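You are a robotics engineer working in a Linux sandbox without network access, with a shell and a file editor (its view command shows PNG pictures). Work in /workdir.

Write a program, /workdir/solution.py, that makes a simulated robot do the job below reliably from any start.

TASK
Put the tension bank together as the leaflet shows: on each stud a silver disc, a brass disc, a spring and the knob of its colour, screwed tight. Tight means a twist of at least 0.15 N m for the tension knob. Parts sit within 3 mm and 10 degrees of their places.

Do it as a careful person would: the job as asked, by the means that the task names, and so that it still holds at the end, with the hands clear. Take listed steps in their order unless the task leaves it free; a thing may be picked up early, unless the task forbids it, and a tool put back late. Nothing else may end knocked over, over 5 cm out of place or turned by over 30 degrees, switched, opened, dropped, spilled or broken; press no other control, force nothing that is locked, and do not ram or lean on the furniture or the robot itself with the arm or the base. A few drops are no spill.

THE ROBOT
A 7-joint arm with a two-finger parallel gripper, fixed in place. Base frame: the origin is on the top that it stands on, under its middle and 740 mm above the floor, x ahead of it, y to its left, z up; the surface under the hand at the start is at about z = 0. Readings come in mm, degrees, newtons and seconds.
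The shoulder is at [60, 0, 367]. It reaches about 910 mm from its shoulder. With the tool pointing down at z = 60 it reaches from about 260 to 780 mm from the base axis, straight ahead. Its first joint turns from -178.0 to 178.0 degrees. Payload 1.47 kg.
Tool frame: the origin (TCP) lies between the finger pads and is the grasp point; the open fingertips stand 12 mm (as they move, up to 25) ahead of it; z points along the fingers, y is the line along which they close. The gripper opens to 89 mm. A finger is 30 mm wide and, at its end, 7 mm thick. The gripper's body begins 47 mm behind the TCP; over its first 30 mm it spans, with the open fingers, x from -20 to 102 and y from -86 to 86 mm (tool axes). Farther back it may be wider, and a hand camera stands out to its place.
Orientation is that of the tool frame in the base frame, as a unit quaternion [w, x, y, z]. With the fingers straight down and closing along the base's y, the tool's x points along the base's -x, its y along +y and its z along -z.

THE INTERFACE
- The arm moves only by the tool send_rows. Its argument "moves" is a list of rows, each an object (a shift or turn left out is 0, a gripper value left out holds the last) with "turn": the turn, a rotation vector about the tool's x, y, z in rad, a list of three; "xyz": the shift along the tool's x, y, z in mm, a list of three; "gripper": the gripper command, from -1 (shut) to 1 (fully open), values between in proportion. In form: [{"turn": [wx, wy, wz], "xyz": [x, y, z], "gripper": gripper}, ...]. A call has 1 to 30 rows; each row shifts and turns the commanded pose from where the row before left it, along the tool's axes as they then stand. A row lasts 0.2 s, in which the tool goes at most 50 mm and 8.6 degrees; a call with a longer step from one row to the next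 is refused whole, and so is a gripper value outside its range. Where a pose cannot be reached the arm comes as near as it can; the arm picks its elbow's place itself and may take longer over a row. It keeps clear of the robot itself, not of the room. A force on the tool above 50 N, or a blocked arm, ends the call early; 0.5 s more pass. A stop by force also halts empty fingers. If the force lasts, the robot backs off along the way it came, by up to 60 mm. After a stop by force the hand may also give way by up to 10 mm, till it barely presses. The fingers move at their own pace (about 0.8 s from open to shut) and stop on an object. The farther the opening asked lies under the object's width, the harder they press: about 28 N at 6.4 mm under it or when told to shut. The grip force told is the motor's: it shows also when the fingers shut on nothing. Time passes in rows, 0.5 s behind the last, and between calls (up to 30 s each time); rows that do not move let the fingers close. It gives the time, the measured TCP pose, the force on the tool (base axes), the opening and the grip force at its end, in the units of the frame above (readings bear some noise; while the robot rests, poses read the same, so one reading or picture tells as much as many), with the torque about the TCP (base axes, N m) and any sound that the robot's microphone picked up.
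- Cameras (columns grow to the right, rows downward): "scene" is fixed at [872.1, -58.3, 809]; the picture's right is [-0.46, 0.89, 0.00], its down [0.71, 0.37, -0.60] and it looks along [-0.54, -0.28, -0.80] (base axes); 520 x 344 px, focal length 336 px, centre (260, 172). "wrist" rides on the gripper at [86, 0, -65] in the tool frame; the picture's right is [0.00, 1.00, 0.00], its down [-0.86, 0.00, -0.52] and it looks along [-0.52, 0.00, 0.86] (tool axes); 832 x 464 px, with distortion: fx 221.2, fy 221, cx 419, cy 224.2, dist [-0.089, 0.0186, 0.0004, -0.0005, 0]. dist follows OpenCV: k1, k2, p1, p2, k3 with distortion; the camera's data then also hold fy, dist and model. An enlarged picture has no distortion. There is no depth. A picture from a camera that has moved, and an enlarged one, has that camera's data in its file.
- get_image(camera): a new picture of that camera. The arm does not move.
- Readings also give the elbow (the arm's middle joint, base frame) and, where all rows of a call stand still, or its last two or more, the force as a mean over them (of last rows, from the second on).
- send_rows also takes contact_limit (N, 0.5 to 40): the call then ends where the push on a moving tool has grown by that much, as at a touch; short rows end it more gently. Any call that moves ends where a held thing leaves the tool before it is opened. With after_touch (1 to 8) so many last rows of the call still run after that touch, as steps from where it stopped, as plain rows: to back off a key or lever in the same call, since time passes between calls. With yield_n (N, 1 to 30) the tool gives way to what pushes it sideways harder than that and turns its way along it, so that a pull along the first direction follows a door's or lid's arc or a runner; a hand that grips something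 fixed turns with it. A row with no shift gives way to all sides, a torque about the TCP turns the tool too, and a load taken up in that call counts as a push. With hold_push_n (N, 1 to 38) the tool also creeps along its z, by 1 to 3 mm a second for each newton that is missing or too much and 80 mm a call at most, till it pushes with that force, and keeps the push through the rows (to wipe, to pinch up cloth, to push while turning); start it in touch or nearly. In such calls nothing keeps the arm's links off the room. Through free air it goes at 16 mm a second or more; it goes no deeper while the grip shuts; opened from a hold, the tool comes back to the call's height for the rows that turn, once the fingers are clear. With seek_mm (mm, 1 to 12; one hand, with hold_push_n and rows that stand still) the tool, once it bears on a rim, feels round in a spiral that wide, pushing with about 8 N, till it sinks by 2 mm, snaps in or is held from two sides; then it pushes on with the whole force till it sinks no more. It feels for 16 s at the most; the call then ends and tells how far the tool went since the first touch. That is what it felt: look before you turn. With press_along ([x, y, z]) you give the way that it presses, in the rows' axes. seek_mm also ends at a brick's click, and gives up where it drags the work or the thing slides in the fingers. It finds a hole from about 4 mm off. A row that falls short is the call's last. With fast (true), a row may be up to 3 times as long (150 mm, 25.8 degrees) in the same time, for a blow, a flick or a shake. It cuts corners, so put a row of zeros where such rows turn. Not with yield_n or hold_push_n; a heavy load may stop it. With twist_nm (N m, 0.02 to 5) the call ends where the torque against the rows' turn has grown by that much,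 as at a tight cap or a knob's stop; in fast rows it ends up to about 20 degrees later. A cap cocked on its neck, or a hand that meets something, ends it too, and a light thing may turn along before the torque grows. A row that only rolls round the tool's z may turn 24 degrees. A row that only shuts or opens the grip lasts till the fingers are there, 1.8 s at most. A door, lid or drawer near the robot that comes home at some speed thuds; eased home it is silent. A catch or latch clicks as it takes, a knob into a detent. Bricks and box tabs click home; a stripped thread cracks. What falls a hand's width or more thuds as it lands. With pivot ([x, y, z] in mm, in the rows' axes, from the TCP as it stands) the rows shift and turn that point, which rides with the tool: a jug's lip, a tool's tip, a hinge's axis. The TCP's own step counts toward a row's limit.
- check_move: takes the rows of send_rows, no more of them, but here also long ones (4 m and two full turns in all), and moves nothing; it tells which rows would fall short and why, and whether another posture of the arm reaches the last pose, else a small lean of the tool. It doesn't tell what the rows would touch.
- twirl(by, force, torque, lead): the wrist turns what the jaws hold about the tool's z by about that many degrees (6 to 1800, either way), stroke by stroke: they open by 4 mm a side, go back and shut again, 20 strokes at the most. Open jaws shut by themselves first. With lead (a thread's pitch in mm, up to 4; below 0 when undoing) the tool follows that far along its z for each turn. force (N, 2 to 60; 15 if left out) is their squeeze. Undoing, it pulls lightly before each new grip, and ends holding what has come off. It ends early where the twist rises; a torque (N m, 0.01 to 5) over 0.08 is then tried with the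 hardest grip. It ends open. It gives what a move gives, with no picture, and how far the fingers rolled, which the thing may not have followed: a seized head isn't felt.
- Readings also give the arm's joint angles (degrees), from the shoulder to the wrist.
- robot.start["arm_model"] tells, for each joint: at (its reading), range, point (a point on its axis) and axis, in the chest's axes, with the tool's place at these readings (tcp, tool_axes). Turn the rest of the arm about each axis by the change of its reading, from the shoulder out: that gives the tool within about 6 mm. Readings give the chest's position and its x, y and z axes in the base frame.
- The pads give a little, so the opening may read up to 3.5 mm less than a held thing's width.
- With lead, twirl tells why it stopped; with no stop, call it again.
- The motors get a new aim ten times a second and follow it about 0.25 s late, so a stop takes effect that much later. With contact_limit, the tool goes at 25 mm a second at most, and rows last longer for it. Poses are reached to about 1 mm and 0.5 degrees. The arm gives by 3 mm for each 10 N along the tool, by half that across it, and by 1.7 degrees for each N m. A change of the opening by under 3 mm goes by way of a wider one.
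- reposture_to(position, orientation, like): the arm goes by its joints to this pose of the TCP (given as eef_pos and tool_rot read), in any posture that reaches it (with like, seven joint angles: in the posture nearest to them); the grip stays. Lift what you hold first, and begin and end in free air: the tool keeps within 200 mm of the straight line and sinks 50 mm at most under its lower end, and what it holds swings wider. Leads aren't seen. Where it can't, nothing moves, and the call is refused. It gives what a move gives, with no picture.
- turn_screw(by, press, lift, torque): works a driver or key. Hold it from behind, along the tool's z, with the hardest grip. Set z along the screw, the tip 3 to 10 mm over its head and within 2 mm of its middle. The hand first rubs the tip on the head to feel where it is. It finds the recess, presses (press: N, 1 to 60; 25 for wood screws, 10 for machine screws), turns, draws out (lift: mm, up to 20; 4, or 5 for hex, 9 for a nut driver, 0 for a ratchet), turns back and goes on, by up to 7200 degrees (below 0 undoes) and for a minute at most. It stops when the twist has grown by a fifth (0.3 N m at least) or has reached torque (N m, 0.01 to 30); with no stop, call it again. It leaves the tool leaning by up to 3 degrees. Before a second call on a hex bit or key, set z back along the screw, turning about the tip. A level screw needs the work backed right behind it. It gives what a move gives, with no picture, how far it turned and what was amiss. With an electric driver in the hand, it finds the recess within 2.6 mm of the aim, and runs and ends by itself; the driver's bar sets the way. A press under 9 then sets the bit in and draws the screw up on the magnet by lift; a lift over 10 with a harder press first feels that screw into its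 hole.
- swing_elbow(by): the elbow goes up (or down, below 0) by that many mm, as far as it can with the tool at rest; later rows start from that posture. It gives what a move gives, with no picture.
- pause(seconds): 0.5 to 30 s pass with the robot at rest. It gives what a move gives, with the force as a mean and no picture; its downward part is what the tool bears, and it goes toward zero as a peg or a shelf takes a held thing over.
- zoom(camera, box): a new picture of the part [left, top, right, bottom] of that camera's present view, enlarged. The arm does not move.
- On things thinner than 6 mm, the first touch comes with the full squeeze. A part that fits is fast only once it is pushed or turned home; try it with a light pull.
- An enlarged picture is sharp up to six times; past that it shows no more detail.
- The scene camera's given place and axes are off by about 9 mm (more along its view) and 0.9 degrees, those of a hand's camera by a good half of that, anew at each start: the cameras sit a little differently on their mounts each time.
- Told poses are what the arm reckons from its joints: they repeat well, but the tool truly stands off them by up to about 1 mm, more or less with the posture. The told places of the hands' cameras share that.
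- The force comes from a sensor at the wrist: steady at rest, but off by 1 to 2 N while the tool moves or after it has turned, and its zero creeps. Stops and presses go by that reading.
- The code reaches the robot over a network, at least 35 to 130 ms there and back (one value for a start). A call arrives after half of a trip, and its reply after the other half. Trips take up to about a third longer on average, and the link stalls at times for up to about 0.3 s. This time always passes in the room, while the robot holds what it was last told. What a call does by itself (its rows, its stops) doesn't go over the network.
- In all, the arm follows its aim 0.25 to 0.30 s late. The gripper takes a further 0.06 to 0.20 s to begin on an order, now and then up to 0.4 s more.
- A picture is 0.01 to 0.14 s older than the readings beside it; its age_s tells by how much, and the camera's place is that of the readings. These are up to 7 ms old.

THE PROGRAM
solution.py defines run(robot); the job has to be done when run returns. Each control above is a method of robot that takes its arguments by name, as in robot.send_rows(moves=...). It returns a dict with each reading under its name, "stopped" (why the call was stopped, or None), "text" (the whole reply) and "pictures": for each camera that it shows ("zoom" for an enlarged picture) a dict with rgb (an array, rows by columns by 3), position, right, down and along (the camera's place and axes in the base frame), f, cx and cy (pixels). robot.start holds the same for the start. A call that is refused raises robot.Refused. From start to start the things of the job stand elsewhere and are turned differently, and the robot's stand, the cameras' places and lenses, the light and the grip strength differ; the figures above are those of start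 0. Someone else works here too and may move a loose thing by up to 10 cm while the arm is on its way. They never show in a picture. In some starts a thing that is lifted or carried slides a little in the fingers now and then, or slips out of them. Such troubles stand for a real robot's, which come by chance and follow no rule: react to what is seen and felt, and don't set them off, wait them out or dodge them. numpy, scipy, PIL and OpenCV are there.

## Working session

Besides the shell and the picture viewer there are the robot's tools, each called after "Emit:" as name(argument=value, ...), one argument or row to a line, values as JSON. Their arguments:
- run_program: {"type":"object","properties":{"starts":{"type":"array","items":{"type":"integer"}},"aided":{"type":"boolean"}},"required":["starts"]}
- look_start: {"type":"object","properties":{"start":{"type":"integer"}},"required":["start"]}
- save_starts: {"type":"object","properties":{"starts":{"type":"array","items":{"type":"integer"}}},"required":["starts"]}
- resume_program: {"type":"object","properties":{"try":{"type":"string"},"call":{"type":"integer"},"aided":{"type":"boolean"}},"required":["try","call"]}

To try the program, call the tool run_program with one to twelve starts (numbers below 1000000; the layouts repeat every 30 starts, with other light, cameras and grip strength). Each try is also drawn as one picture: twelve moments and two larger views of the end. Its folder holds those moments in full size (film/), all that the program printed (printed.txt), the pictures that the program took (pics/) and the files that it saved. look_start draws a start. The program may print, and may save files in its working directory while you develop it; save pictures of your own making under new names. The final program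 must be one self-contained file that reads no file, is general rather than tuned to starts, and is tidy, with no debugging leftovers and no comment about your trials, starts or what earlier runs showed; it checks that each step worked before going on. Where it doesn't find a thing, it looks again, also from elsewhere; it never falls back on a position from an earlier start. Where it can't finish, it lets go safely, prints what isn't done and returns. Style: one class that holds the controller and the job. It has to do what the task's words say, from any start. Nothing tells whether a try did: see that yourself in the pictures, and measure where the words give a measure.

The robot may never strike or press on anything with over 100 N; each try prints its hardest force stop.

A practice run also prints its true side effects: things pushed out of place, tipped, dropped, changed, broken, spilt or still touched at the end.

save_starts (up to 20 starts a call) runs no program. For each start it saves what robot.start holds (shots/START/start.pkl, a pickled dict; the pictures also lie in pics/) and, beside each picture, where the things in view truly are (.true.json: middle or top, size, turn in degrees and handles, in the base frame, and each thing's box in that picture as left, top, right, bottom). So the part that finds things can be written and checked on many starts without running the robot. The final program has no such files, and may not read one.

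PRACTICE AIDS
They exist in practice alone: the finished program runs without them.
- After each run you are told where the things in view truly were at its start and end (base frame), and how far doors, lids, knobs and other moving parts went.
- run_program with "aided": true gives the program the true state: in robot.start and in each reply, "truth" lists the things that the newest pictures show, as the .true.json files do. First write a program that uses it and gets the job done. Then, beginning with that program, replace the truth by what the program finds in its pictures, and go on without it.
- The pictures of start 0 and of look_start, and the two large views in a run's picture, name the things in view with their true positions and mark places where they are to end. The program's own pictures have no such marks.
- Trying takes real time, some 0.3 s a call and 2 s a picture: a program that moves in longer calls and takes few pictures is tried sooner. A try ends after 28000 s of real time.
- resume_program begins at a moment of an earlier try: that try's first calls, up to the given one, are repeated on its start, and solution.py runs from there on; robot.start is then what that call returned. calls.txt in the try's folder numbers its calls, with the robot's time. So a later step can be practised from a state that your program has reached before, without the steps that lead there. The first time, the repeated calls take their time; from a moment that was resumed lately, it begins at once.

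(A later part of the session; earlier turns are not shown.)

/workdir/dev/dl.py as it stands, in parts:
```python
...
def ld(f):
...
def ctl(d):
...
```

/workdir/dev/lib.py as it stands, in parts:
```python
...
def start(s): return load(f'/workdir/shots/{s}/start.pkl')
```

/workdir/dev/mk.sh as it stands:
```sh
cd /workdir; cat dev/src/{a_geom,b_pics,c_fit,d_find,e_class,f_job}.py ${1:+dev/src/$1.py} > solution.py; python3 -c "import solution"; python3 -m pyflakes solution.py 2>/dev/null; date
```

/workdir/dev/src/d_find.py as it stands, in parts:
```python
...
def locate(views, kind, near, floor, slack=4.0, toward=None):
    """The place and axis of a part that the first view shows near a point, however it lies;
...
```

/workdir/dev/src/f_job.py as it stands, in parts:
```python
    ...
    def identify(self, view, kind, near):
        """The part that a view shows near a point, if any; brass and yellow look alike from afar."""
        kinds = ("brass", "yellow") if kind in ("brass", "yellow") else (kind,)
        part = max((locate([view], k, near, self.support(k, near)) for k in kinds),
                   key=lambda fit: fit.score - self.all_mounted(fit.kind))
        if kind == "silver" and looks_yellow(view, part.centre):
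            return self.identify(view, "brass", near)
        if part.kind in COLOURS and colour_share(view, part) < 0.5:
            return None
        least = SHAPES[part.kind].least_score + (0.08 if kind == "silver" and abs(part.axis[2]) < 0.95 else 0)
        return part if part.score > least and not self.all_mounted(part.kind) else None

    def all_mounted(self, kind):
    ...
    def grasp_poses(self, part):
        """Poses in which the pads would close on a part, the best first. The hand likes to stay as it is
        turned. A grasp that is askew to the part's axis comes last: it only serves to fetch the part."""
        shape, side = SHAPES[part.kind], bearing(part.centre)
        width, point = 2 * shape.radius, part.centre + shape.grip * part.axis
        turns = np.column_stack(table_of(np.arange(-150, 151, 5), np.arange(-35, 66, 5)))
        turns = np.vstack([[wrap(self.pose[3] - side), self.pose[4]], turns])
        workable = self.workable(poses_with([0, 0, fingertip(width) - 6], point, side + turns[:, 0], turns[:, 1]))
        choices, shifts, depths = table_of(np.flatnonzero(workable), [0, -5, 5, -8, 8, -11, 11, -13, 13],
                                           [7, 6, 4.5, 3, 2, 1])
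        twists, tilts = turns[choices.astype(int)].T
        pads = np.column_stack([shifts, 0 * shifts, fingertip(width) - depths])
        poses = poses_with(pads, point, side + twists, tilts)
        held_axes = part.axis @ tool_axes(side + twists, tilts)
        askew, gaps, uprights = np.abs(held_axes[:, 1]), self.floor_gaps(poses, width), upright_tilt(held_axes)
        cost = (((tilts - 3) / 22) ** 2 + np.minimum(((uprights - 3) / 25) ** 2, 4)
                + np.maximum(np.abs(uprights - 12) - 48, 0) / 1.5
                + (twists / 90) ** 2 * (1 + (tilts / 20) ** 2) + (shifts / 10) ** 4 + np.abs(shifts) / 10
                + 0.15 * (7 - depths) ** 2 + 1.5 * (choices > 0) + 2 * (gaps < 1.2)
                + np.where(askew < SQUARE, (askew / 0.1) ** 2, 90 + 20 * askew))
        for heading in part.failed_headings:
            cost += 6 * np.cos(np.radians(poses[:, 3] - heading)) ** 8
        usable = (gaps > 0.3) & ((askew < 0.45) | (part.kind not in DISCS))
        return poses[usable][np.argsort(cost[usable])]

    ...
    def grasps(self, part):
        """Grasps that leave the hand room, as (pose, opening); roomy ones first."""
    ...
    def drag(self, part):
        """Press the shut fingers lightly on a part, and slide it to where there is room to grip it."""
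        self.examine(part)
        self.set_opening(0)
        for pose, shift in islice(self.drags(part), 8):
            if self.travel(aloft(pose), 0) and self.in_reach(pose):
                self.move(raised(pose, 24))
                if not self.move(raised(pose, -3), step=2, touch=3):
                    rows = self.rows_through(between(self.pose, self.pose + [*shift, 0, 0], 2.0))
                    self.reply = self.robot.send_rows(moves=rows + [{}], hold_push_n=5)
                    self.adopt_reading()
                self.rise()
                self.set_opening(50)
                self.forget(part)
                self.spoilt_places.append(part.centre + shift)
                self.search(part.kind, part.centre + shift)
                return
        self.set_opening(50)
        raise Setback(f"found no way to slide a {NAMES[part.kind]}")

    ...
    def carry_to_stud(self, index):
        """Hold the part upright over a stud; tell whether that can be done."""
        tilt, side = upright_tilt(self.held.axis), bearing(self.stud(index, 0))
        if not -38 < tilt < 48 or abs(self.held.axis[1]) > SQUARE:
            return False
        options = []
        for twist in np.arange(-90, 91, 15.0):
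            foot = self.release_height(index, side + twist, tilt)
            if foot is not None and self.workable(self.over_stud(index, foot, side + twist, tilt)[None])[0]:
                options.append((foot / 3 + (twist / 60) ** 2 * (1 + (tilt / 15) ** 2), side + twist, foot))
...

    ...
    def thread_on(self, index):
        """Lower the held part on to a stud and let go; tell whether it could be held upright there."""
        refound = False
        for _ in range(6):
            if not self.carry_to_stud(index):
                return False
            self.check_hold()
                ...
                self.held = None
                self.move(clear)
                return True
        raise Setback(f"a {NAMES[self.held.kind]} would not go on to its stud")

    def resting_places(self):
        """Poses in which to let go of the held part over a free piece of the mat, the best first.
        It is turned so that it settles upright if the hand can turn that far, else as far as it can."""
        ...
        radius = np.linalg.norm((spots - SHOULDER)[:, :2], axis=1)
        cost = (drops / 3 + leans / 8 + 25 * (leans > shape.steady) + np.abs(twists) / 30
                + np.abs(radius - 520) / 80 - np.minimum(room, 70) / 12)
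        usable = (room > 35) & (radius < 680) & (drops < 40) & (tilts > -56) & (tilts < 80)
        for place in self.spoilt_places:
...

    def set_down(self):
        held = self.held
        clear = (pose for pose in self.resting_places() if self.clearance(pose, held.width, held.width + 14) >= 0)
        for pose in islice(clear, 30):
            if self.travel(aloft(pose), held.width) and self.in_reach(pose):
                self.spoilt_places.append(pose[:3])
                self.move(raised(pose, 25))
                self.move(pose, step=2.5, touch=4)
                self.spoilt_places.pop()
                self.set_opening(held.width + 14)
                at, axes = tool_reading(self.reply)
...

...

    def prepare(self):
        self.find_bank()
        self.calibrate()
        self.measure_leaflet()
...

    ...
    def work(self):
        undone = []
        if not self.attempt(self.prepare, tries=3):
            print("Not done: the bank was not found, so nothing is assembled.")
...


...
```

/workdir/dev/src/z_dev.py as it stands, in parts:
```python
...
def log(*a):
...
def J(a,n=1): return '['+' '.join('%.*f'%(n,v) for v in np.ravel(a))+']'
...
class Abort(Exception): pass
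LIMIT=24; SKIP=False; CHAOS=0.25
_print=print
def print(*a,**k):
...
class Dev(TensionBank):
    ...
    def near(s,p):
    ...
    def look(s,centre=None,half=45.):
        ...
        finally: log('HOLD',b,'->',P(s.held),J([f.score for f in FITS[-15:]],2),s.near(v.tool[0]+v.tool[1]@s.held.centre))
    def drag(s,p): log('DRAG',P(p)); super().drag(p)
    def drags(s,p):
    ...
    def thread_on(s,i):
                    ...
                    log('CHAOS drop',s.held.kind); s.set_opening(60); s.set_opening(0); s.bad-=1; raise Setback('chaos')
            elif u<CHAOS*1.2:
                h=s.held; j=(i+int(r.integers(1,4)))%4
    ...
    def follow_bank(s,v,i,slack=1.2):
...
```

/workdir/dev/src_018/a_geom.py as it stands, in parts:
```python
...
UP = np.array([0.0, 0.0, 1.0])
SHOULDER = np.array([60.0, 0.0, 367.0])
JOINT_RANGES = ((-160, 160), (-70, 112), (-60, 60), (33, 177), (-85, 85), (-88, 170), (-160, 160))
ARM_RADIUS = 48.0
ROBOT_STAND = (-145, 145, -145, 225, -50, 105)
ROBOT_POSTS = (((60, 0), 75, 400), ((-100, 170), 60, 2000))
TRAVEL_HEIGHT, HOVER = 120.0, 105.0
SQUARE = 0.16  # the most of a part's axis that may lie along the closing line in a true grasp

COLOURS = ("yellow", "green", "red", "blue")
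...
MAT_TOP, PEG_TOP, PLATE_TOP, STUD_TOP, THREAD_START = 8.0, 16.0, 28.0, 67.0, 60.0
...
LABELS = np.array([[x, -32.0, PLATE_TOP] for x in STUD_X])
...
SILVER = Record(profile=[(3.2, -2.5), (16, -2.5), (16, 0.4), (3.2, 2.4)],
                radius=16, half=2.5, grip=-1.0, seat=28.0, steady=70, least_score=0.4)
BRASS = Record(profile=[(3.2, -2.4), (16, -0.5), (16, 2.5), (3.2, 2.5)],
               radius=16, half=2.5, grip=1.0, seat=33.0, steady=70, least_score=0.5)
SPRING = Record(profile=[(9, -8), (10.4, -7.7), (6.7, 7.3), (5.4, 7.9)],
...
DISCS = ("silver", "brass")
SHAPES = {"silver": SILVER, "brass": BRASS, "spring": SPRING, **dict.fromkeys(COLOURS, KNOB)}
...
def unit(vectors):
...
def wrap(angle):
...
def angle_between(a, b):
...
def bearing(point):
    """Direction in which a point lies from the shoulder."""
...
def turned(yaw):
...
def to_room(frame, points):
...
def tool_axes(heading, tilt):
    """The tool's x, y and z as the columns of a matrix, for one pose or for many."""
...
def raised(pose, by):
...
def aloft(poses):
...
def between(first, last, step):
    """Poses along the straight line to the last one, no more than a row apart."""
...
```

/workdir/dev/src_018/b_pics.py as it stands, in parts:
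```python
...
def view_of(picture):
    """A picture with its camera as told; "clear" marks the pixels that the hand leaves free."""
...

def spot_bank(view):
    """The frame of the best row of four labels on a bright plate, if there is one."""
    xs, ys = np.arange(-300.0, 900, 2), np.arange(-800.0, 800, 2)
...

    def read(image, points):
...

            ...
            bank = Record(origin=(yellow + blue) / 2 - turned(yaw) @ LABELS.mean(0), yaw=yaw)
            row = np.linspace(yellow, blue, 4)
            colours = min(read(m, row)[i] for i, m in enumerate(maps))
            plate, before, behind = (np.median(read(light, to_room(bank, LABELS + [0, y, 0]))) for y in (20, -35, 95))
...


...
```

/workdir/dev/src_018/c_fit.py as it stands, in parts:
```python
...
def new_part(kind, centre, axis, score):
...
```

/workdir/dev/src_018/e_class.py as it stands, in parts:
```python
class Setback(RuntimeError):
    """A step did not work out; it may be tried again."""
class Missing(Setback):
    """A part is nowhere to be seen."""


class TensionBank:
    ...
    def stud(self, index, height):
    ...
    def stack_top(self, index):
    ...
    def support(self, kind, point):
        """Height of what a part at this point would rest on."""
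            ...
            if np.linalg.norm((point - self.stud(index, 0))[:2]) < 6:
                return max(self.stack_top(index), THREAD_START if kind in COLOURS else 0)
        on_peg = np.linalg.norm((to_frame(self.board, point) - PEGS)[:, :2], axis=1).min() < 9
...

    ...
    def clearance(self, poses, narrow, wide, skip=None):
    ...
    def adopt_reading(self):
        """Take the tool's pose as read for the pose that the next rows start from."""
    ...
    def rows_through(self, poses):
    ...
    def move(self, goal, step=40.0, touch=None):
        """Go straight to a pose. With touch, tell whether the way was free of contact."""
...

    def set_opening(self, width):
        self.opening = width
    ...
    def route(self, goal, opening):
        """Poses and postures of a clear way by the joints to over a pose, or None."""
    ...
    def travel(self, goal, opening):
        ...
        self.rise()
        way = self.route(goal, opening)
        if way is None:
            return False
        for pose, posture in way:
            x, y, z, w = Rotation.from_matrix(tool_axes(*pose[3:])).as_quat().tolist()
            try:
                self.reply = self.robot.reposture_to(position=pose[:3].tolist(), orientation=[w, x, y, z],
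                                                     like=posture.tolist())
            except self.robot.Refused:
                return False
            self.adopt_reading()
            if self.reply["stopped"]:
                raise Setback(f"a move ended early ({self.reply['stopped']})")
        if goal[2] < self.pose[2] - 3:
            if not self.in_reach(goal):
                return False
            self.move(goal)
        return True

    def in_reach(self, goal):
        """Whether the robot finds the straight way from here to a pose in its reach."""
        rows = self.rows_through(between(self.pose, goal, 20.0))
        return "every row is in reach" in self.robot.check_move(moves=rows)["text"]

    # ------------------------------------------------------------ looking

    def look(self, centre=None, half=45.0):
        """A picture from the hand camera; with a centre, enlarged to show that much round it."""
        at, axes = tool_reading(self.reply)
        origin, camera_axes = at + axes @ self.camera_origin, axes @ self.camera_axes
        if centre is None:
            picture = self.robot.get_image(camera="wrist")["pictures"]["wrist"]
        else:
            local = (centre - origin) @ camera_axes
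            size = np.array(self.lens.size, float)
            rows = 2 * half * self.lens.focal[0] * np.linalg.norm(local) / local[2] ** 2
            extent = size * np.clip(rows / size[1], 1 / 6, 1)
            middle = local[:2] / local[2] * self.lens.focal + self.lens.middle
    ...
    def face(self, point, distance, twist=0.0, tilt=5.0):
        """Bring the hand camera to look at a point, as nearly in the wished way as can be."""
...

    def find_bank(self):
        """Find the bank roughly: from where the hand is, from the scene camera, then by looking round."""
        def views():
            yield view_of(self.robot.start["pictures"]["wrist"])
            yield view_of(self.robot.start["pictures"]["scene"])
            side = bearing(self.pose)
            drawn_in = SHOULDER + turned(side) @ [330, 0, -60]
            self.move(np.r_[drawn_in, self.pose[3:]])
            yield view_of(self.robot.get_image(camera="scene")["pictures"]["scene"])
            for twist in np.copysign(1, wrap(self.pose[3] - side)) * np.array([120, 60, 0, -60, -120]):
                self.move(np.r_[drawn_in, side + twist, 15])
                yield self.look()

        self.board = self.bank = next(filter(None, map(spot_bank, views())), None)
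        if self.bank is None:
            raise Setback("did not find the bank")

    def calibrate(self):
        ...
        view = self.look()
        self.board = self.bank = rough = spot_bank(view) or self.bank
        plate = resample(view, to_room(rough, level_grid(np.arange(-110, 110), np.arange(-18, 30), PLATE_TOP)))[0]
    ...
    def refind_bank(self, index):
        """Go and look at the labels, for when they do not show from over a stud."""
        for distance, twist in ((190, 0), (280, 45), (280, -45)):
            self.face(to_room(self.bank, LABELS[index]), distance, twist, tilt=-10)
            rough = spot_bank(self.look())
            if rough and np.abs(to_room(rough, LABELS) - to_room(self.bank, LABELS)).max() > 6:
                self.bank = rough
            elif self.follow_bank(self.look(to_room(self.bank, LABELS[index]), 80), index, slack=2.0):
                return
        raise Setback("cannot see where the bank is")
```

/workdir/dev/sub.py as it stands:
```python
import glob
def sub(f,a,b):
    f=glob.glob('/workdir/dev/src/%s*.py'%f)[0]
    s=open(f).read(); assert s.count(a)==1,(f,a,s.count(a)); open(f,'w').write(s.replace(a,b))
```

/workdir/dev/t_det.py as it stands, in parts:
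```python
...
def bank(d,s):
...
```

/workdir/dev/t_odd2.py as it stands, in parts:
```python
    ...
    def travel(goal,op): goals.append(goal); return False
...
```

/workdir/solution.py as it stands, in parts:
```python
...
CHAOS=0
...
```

```bash
cd /workdir; cp -r dev/src dev/src_020; python3 - <<'EOF'
exec(open('/workdir/dev/sub.py').read())
# --- bank near the known place
sub('b_pics','''def spot_bank(view):
    """The frame of the best row of four labels on a bright plate, if there is one."""''','''def spot_bank(view, near=None):
    """The frame of the best row of four labels on a bright plate, if there is one. The leaflet
    shows such a row too, so a bank that has been seen before is sought near that frame only."""''')
sub('b_pics','''            row = np.linspace(yellow, blue, 4)
''','''            if near and (np.linalg.norm(bank.origin - near.origin) > 120 or abs(wrap(yaw - near.yaw)) > 35):
                continue
            row = np.linspace(yellow, blue, 4)
''')
sub('e_class','''    def find_bank(self):
        """Find the bank roughly: from where the hand is, from the scene camera, then by looking round."""
        def views():
            yield view_of(self.robot.start["pictures"]["wrist"])
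            yield view_of(self.robot.start["pictures"]["scene"])
            side = bearing(self.pose)
            drawn_in = SHOULDER + turned(side) @ [330, 0, -60]
            self.move(np.r_[drawn_in, self.pose[3:]])
            yield view_of(self.robot.get_image(camera="scene")["pictures"]["scene"])
            for twist in np.copysign(1, wrap(self.pose[3] - side)) * np.array([120, 60, 0, -60, -120]):
                self.move(np.r_[drawn_in, side + twist, 15])
                yield self.look()

        self.board = self.bank = next(filter(None, map(spot_bank, views())), None)
        if self.bank is None:
            raise Setback("did not find the bank")
''','''    def first_views(self):
        """Views in which to seek the bank: from where the hand is, from the scene camera, then all round."""
        yield view_of(self.robot.start["pictures"]["wrist"])
        yield view_of(self.robot.start["pictures"]["scene"])
        side = bearing(self.pose)
        drawn_in = SHOULDER + turned(side) @ [330, 0, -60]
        self.move(np.r_[drawn_in, self.pose[3:]])
        yield view_of(self.robot.get_image(camera="scene")["pictures"]["scene"])
        for twist in np.copysign(1, wrap(self.pose[3] - side)) * np.array([120, 60, 0, -60, -120]):
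            self.move(np.r_[drawn_in, side + twist, 15])
            yield self.look()
''')
sub('e_class','spot_bank(view) or self.bank','spot_bank(view, near=self.bank) or self.bank')
sub('e_class','''        for distance, twist in ((190, 0), (280, 45), (280, -45)):
            self.face(to_room(self.bank, LABELS[index]), distance, twist, tilt=-10)
            rough = spot_bank(self.look())
            if rough and np.abs(to_room(rough, LABELS) - to_room(self.bank, LABELS)).max() > 6:
                self.bank = rough
            elif self.follow_bank(self.look(to_room(self.bank, LABELS[index]), 80), index, slack=2.0):
                return
''','''        known = self.bank
        for distance, twist in ((190, 0), (280, 45), (280, -45)):
            self.face(to_room(known, LABELS[index]), distance, twist, tilt=-10)
            rough = spot_bank(self.look(), near=known)
            if rough and np.abs(to_room(rough, LABELS) - to_room(known, LABELS)).max() > 6:
                self.bank = rough
            if self.follow_bank(self.look(to_room(self.bank, LABELS[index]), 80), index, slack=2.0):
                return
            self.bank = known
''')
sub('f_job','''    def prepare(self):
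        self.find_bank()
''','''    def prepare(self, views):
        """Find the bank in the next view that shows it, and measure it and what lies round it."""
        self.board = self.bank = next(filter(None, map(spot_bank, views)), None)
        if self.bank is None:
            raise Missing("did not find the bank")
''')
sub('f_job','self.attempt(self.prepare, tries=3)','self.attempt(self.prepare, self.first_views(), tries=5)')
sub('e_class','"""A part is nowhere to be seen."""','"""A thing is nowhere to be seen."""')
# --- travel
sub('e_class','''        way = self.route(goal, opening)
        if way is None:
            return False
        for pose, posture in way:
            x, y, z, w = Rotation.from_matrix(tool_axes(*pose[3:])).as_quat().tolist()
            try:
                self.reply = self.robot.reposture_to(position=pose[:3].tolist(), orientation=[w, x, y, z],
                                                     like=posture.tolist())
            except self.robot.Refused:
                return False
            self.adopt_reading()
            if self.reply["stopped"]:
                raise Setback(f"a move ended early ({self.reply['stopped']})")
        if goal[2] < self.pose[2] - 3:
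            if not self.in_reach(goal):
                return False
            self.move(goal)
        return True
''','''        way = self.route(goal, opening)
        if way is None and abs(self.reply["joint angles"][2]) > 30:
            self.raise_elbow(opening)
            way = self.route(goal, opening)
        if way is None or not all(self.reposture(pose, posture, opening) for pose, posture in way):
            return False
        if goal[2] < self.pose[2] - 3:
            if not self.in_reach(goal):
                return False
            self.move(goal)
        return True

    def reposture(self, pose, posture, opening):
        """Go to a pose by the joints or, where the robot refuses that, straight; tell whether it went."""
        x, y, z, w = Rotation.from_matrix(tool_axes(*pose[3:])).as_quat().tolist()
        try:
            self.reply = self.robot.reposture_to(position=pose[:3].tolist(), orientation=[w, x, y, z],
                                                 like=posture.tolist())
        except self.robot.Refused:
            return self.straight_way(pose, opening) and self.move(pose)
        self.adopt_reading()
        if self.reply["stopped"]:
            raise Setback(f"a move ended early ({self.reply['stopped']})")
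        return True

    def raise_elbow(self, opening):
        """Unwind the wrist and bring the elbow up, from a posture that has it out to one side."""
        unwound = self.pose + [0, 0, 0, np.clip(self.reply["joint angles"][6], -90, 90), 0]
        if self.straight_way(unwound, opening):
            self.move(unwound)
        self.reply = self.robot.swing_elbow(by=300)
        self.adopt_reading()

    def straight_way(self, goal, opening):
        """Whether the hand has room on the straight way to a pose, and the arm can follow."""
        return self.clearance(between(self.pose, goal, 20.0), opening, opening) > 0 and self.in_reach(goal)
''')
sub('e_class','''        rows = self.rows_through(between(self.pose, goal, 20.0))
        return "every''','''        poses = between(self.pose, goal, 20.0)
        rows = self.rows_through(poses[::-1][::len(poses) // 30 + 1][::-1])
        return "every''')
sub('e_class','''    def set_opening(self, width):''','''    def slide(self, shift, push):
        """Go along a shift while pressing down with a force."""
        rows = self.rows_through(between(self.pose, self.pose + [*shift, 0, 0], 1.5))
        self.reply = self.robot.send_rows(moves=rows[:30], hold_push_n=push, press_along=(-UP @ self.aim_axes).tolist())
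        self.adopt_reading()
        self.aim = self.aim - ARM_GIVE * push * UP

    def set_opening(self, width):''')
sub('e_class','''between(self.pose, self.pose + [*shift, 0, 0], 1.5))
        self.reply = self.robot.send_rows(moves=rows[:30], hold''','''between(self.pose, self.pose + [*shift, 0, 0], 1.7))
        self.reply = self.robot.send_rows(moves=rows, hold''')
sub('a_geom','ARM_RADIUS = 48.0\n','ARM_RADIUS = 48.0\nARM_GIVE = 0.3  # mm for each newton\n')
sub('f_job','''                    rows = self.rows_through(between(self.pose, self.pose + [*shift, 0, 0], 2.0))
                    self.reply = self.robot.send_rows(moves=rows + [{}], hold_push_n=5)
                    self.adopt_reading()
''','''                    self.slide(shift, push=5)
''')
# --- knob on a stud of another colour
sub('e_class','''max(self.stack_top(index), THREAD_START if kind in COLOURS else 0)''','''max(self.stack_top(index), THREAD_START if kind == COLOURS[index] else 0)''')
sub('f_job','''        part = max((locate([view], k, near, self.support(k, near)) for k in kinds),
                   key=lambda fit: fit.score - self.all_mounted(fit.kind))
''','''        tips = [self.stud(index, STUD_TOP) for index, stack in enumerate(self.stacks) if len(stack) < 4]
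        places = [near] + [tip for tip in tips if kind in COLOURS and 6 < np.linalg.norm((tip - near)[:2]) < 35]
        part = max((locate([view], k, place, self.support(k, place)) for k in kinds for place in places),
                   key=lambda fit: fit.score - self.all_mounted(fit.kind))
''')
# --- lever
sub('a_geom','seat=28.0, steady=70','seat=28.0, steady=55'); sub('a_geom','seat=33.0, steady=70','seat=33.0, steady=55')
sub('f_job','''        cost = (((tilts - 3) / 22) ** 2 + np.minimum(((uprights - 3) / 25) ** 2, 4)
                + np.maximum(np.abs(uprights - 12) - 48, 0) / 1.5
                + (twists / 90) ** 2 * (1 + (tilts / 20) ** 2) + (shifts / 10) ** 4 + np.abs(shifts) / 10
''','''        leans = np.maximum(np.abs(uprights - 12) - 48, 0)
        if part.kind in DISCS:
            # A disc that is to be levered over has to stand out under the fingers.
            shifts = np.where(leans > shape.steady, 2 * (shifts + 8 * np.sign(uprights)), shifts)
            leans = np.clip(leans - LEVER_LEAN, np.minimum(leans, 12), None)
        cost = (((tilts - 3) / 22) ** 2 + np.minimum(((uprights - 3) / 25) ** 2, 4) + leans / 1.5
                + (twists / 90) ** 2 * (1 + (tilts / 20) ** 2) + (shifts / 10) ** 4 + np.abs(shifts) / 10
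''')
sub('a_geom','''SQUARE = ''','''LEVER_LEAN = 122.0  # the greatest lean from which a held disc can be levered upright on its rim
SQUARE = ''')
sub('f_job','''        cost = (drops / 3 + leans / 8 + 25 * (leans > shape.steady) + np.abs(twists) / 30
                + np.abs(radius - 520) / 80 - np.minimum(room, 70) / 12)
''','''        topples = leans > np.where((held.kind in DISCS) & (drops < 1), LEVER_LEAN, shape.steady)
        cost = (drops / 3 + leans / 8 + 25 * topples + np.maximum(tilts - 60, 0) / 4
                + np.abs(twists) / 30 * (1 + np.abs(tilts) / 30) + np.abs(radius - 540) / 80 - np.minimum(room, 70) / 12)
''')
sub('f_job','''    def set_down(self):
        held = self.held
        clear = (pose for pose in self.resting_places() if self.clearance(pose, held.width, held.width + 14) >= 0)
        for pose in islice(clear, 30):
            if self.travel(aloft(pose), held.width) and self.in_reach(pose):
                self.spoilt_places.append(pose[:3])
                self.move(raised(pose, 25))
                self.move(pose, step=2.5, touch=4)
                self.spoilt_places.pop()
''','''    def lever_shift(self, pose):
        """The shift that tips the held disc over, once it stands on its rim in a pose; zero if none is needed."""
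        axis = tool_axes(*pose[3:]) @ self.held.axis
        if self.held.kind not in DISCS or angle_between(axis, UP) < SHAPES[self.held.kind].steady - 10:
            return np.zeros(3)
        return -unit(axis * [1, 1, 0]) * SILVER.radius * (0.88 - axis[2])

    def set_down(self):
        """Put the held part on the mat, upright if that can be done, and see where it comes to rest."""
        held = self.held
        ways = (np.linspace(pose, pose + [*self.lever_shift(pose), 0, 0], 3) for pose in self.resting_places())
        clear = (way for way in ways if self.clearance(way, held.width, held.width + 14) >= 0)
        for pose, _, last in islice(clear, 30):
            if self.travel(aloft(pose), held.width) and self.in_reach(pose):
                shift = (last - pose)[:3]
                self.spoilt_places.append(pose[:3])
                self.move(raised(pose, 25))
                if not self.move(raised(pose, -4 * shift.any()), step=2, touch=3) and shift.any():
                    self.slide(shift, push=10)
                self.spoilt_places.pop()
''')
# --- threading only near upright; fewer fruitless searches
sub('f_job','if not -38 < tilt < 48 or','if not -24 < tilt < 36 or')
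sub('f_job','''        refound = False
        for _ in range(6):
''','''        refound, misses = False, 0
        for _ in range(6):
''')
sub('f_job','''                self.move(clear)
                return True
        raise''','''                self.move(clear)
                return True
            misses += 1
            if misses == 2:
                break
        raise''')
sub('z_dev','''    def drag(s,p):''','''    def slide(s,sh,push): log('SLIDING',J(sh),push,J(s.pose)); super().slide(sh,push)
    def raise_elbow(s,o): log('ELBOW'); super().raise_elbow(o)
    def attempt(s,step,*a,**k):
        r=super().attempt(step,*a,**k)
        if not r: print('GAVE UP',step.__name__,a[:2]); raise Abort()
        return r
    def drag(s,p):''')
sub('z_dev','LIMIT=24; SKIP=False; CHAOS=0.25','LIMIT=12; SKIP=True; CHAOS=0.25')
sub('z_dev','elif u<CHAOS*1.2:','elif u<CHAOS*1.08:')
EOF
bash dev/mk.sh z_dev
cat > dev/t_lev.py <<'EOF'
exec(open('dev/dl.py').read())
for r in ('020_start110','020_start68','020_start73','020_start92','020_start114'):
    d=ld('runs/%s/v020.pkl'%r); C=ctl(d)
    for kind in DISCS:
      for ax in (-UP, unit(np.array([.15,0,-1])),unit(np.array([0,.15,-1]))):
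        if kind=='brass' and ax[2]>-1: continue
        part=new_part(kind,to_room(C.board,[60,-100,10.5 if ax[2]==-1 else 11.5]),ax,1); C.parts=[p for p in C.parts if np.linalg.norm(p.centre-part.centre)>50]
        t=time.time(); pose,op=next(C.grasps(part)); A=tool_axes(*pose[3:])
        C.held=Record(kind=kind,width=31,centre=(part.centre-pose[:3])@A*[1,0,1],axis=unit(part.axis@A*[1,0,1])); held=C.held
        ways = (np.linspace(p, p + [*C.lever_shift(p), 0, 0], 3) for p in C.resting_places())
        w=next(way for way in ways if C.clearance(way, held.width, held.width + 14) >= 0); B=tool_axes(*w[0,3:])
        print(r,kind,'grasp tw %.0f tilt %.0f'%(wrap(pose[3]-bearing(pose)),pose[4]),held.centre,'| rel tw %.0f tilt %.0f'%(wrap(w[0,3]-bearing(w[0])),w[0,4]),'lean %.0f'%angle_between(B@held.axis,UP),'cz %.1f'%(w[0,2]+(B@held.centre)[2]),'shift %.0f'%np.linalg.norm(w[2]-w[0]),'%.1fs'%(time.time()-t))
EOF
OMP_NUM_THREADS=1 python3 dev/t_lev.py
```

```text
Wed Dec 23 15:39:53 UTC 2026
020_start110 silver grasp tw 56 tilt 0 [-8.    0.   23.55] | rel tw 0 tilt 60 lean 120 cz 22.6 shift 22 0.6s
020_start110 silver grasp tw -25 tilt 0 [-7.85  0.   22.54] | rel tw 0 tilt 61 lean 110 cz 23.7 shift 20 0.5s
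020_start110 silver grasp tw 56 tilt 0 [-7.85 -0.   22.54] | rel tw 0 tilt 62 lean 110 cz 23.7 shift 20 0.5s
020_start110 brass grasp tw 56 tilt 0 [-8.    0.   22.55] | rel tw 0 tilt 60 lean 120 cz 23.6 shift 22 0.5s
020_start68 silver grasp tw -30 tilt 0 [-8.    0.   23.55] | rel tw 0 tilt 60 lean 120 cz 22.6 shift 22 0.6s
020_start68 silver grasp tw -30 tilt 0 [-7.85 -0.   22.54] | rel tw 0 tilt 61 lean 110 cz 23.7 shift 20 0.5s
020_start68 silver grasp tw 54 tilt 0 [-7.85 -0.   22.54] | rel tw 0 tilt 62 lean 110 cz 23.7 shift 20 0.5s
020_start68 brass grasp tw -39 tilt 0 [-8.   -0.   22.55] | rel tw 0 tilt 60 lean 120 cz 23.6 shift 22 0.6s
020_start73 silver grasp tw 20 tilt 0 [-8.   -0.   23.55] | rel tw 0 tilt 60 lean 120 cz 22.6 shift 22 0.6s
020_start73 silver grasp tw -64 tilt 0 [-7.88 -0.   22.54] | rel tw 0 tilt 58 lean 115 cz 23.2 shift 21 0.6s
020_start73 silver grasp tw 38 tilt 5 [-7.95 -0.   23.55] | rel tw 0 tilt 62 lean 115 cz 23.2 shift 21 0.5s
020_start73 brass grasp tw 30 tilt 0 [-8.    0.   22.55] | rel tw 0 tilt 60 lean 120 cz 23.6 shift 22 0.6s
020_start92 silver grasp tw 106 tilt 0 [-8.   -0.   23.55] | rel tw 0 tilt 60 lean 120 cz 22.6 shift 22 0.5s
020_start92 silver grasp tw 15 tilt 0 [-7.85 -0.   22.54] | rel tw 0 tilt 61 lean 110 cz 23.7 shift 20 0.5s
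020_start92 silver grasp tw 106 tilt 0 [-7.85 -0.   22.54] | rel tw 0 tilt 61 lean 110 cz 23.7 shift 20 0.5s
020_start92 brass grasp tw 106 tilt 0 [-8.   -0.   22.55] | rel tw 0 tilt 60 lean 120 cz 23.6 shift 22 0.5s
020_start114 silver grasp tw 0 tilt 0 [-8.    0.   23.55] | rel tw 0 tilt 60 lean 120 cz 22.6 shift 22 0.6s
020_start114 silver grasp tw -20 tilt 0 [-7.85  0.   22.54] | rel tw 0 tilt 62 lean 110 cz 23.7 shift 20 0.6s
020_start114 silver grasp tw 54 tilt 0 [-7.85 -0.   22.54] | rel tw 0 tilt 62 lean 110 cz 23.7 shift 20 0.6s
020_start114 brass grasp tw 0 tilt 0 [-8.    0.   22.55] | rel tw 0 tilt 60 lean 120 cz 23.6 shift 22 0.5s
```

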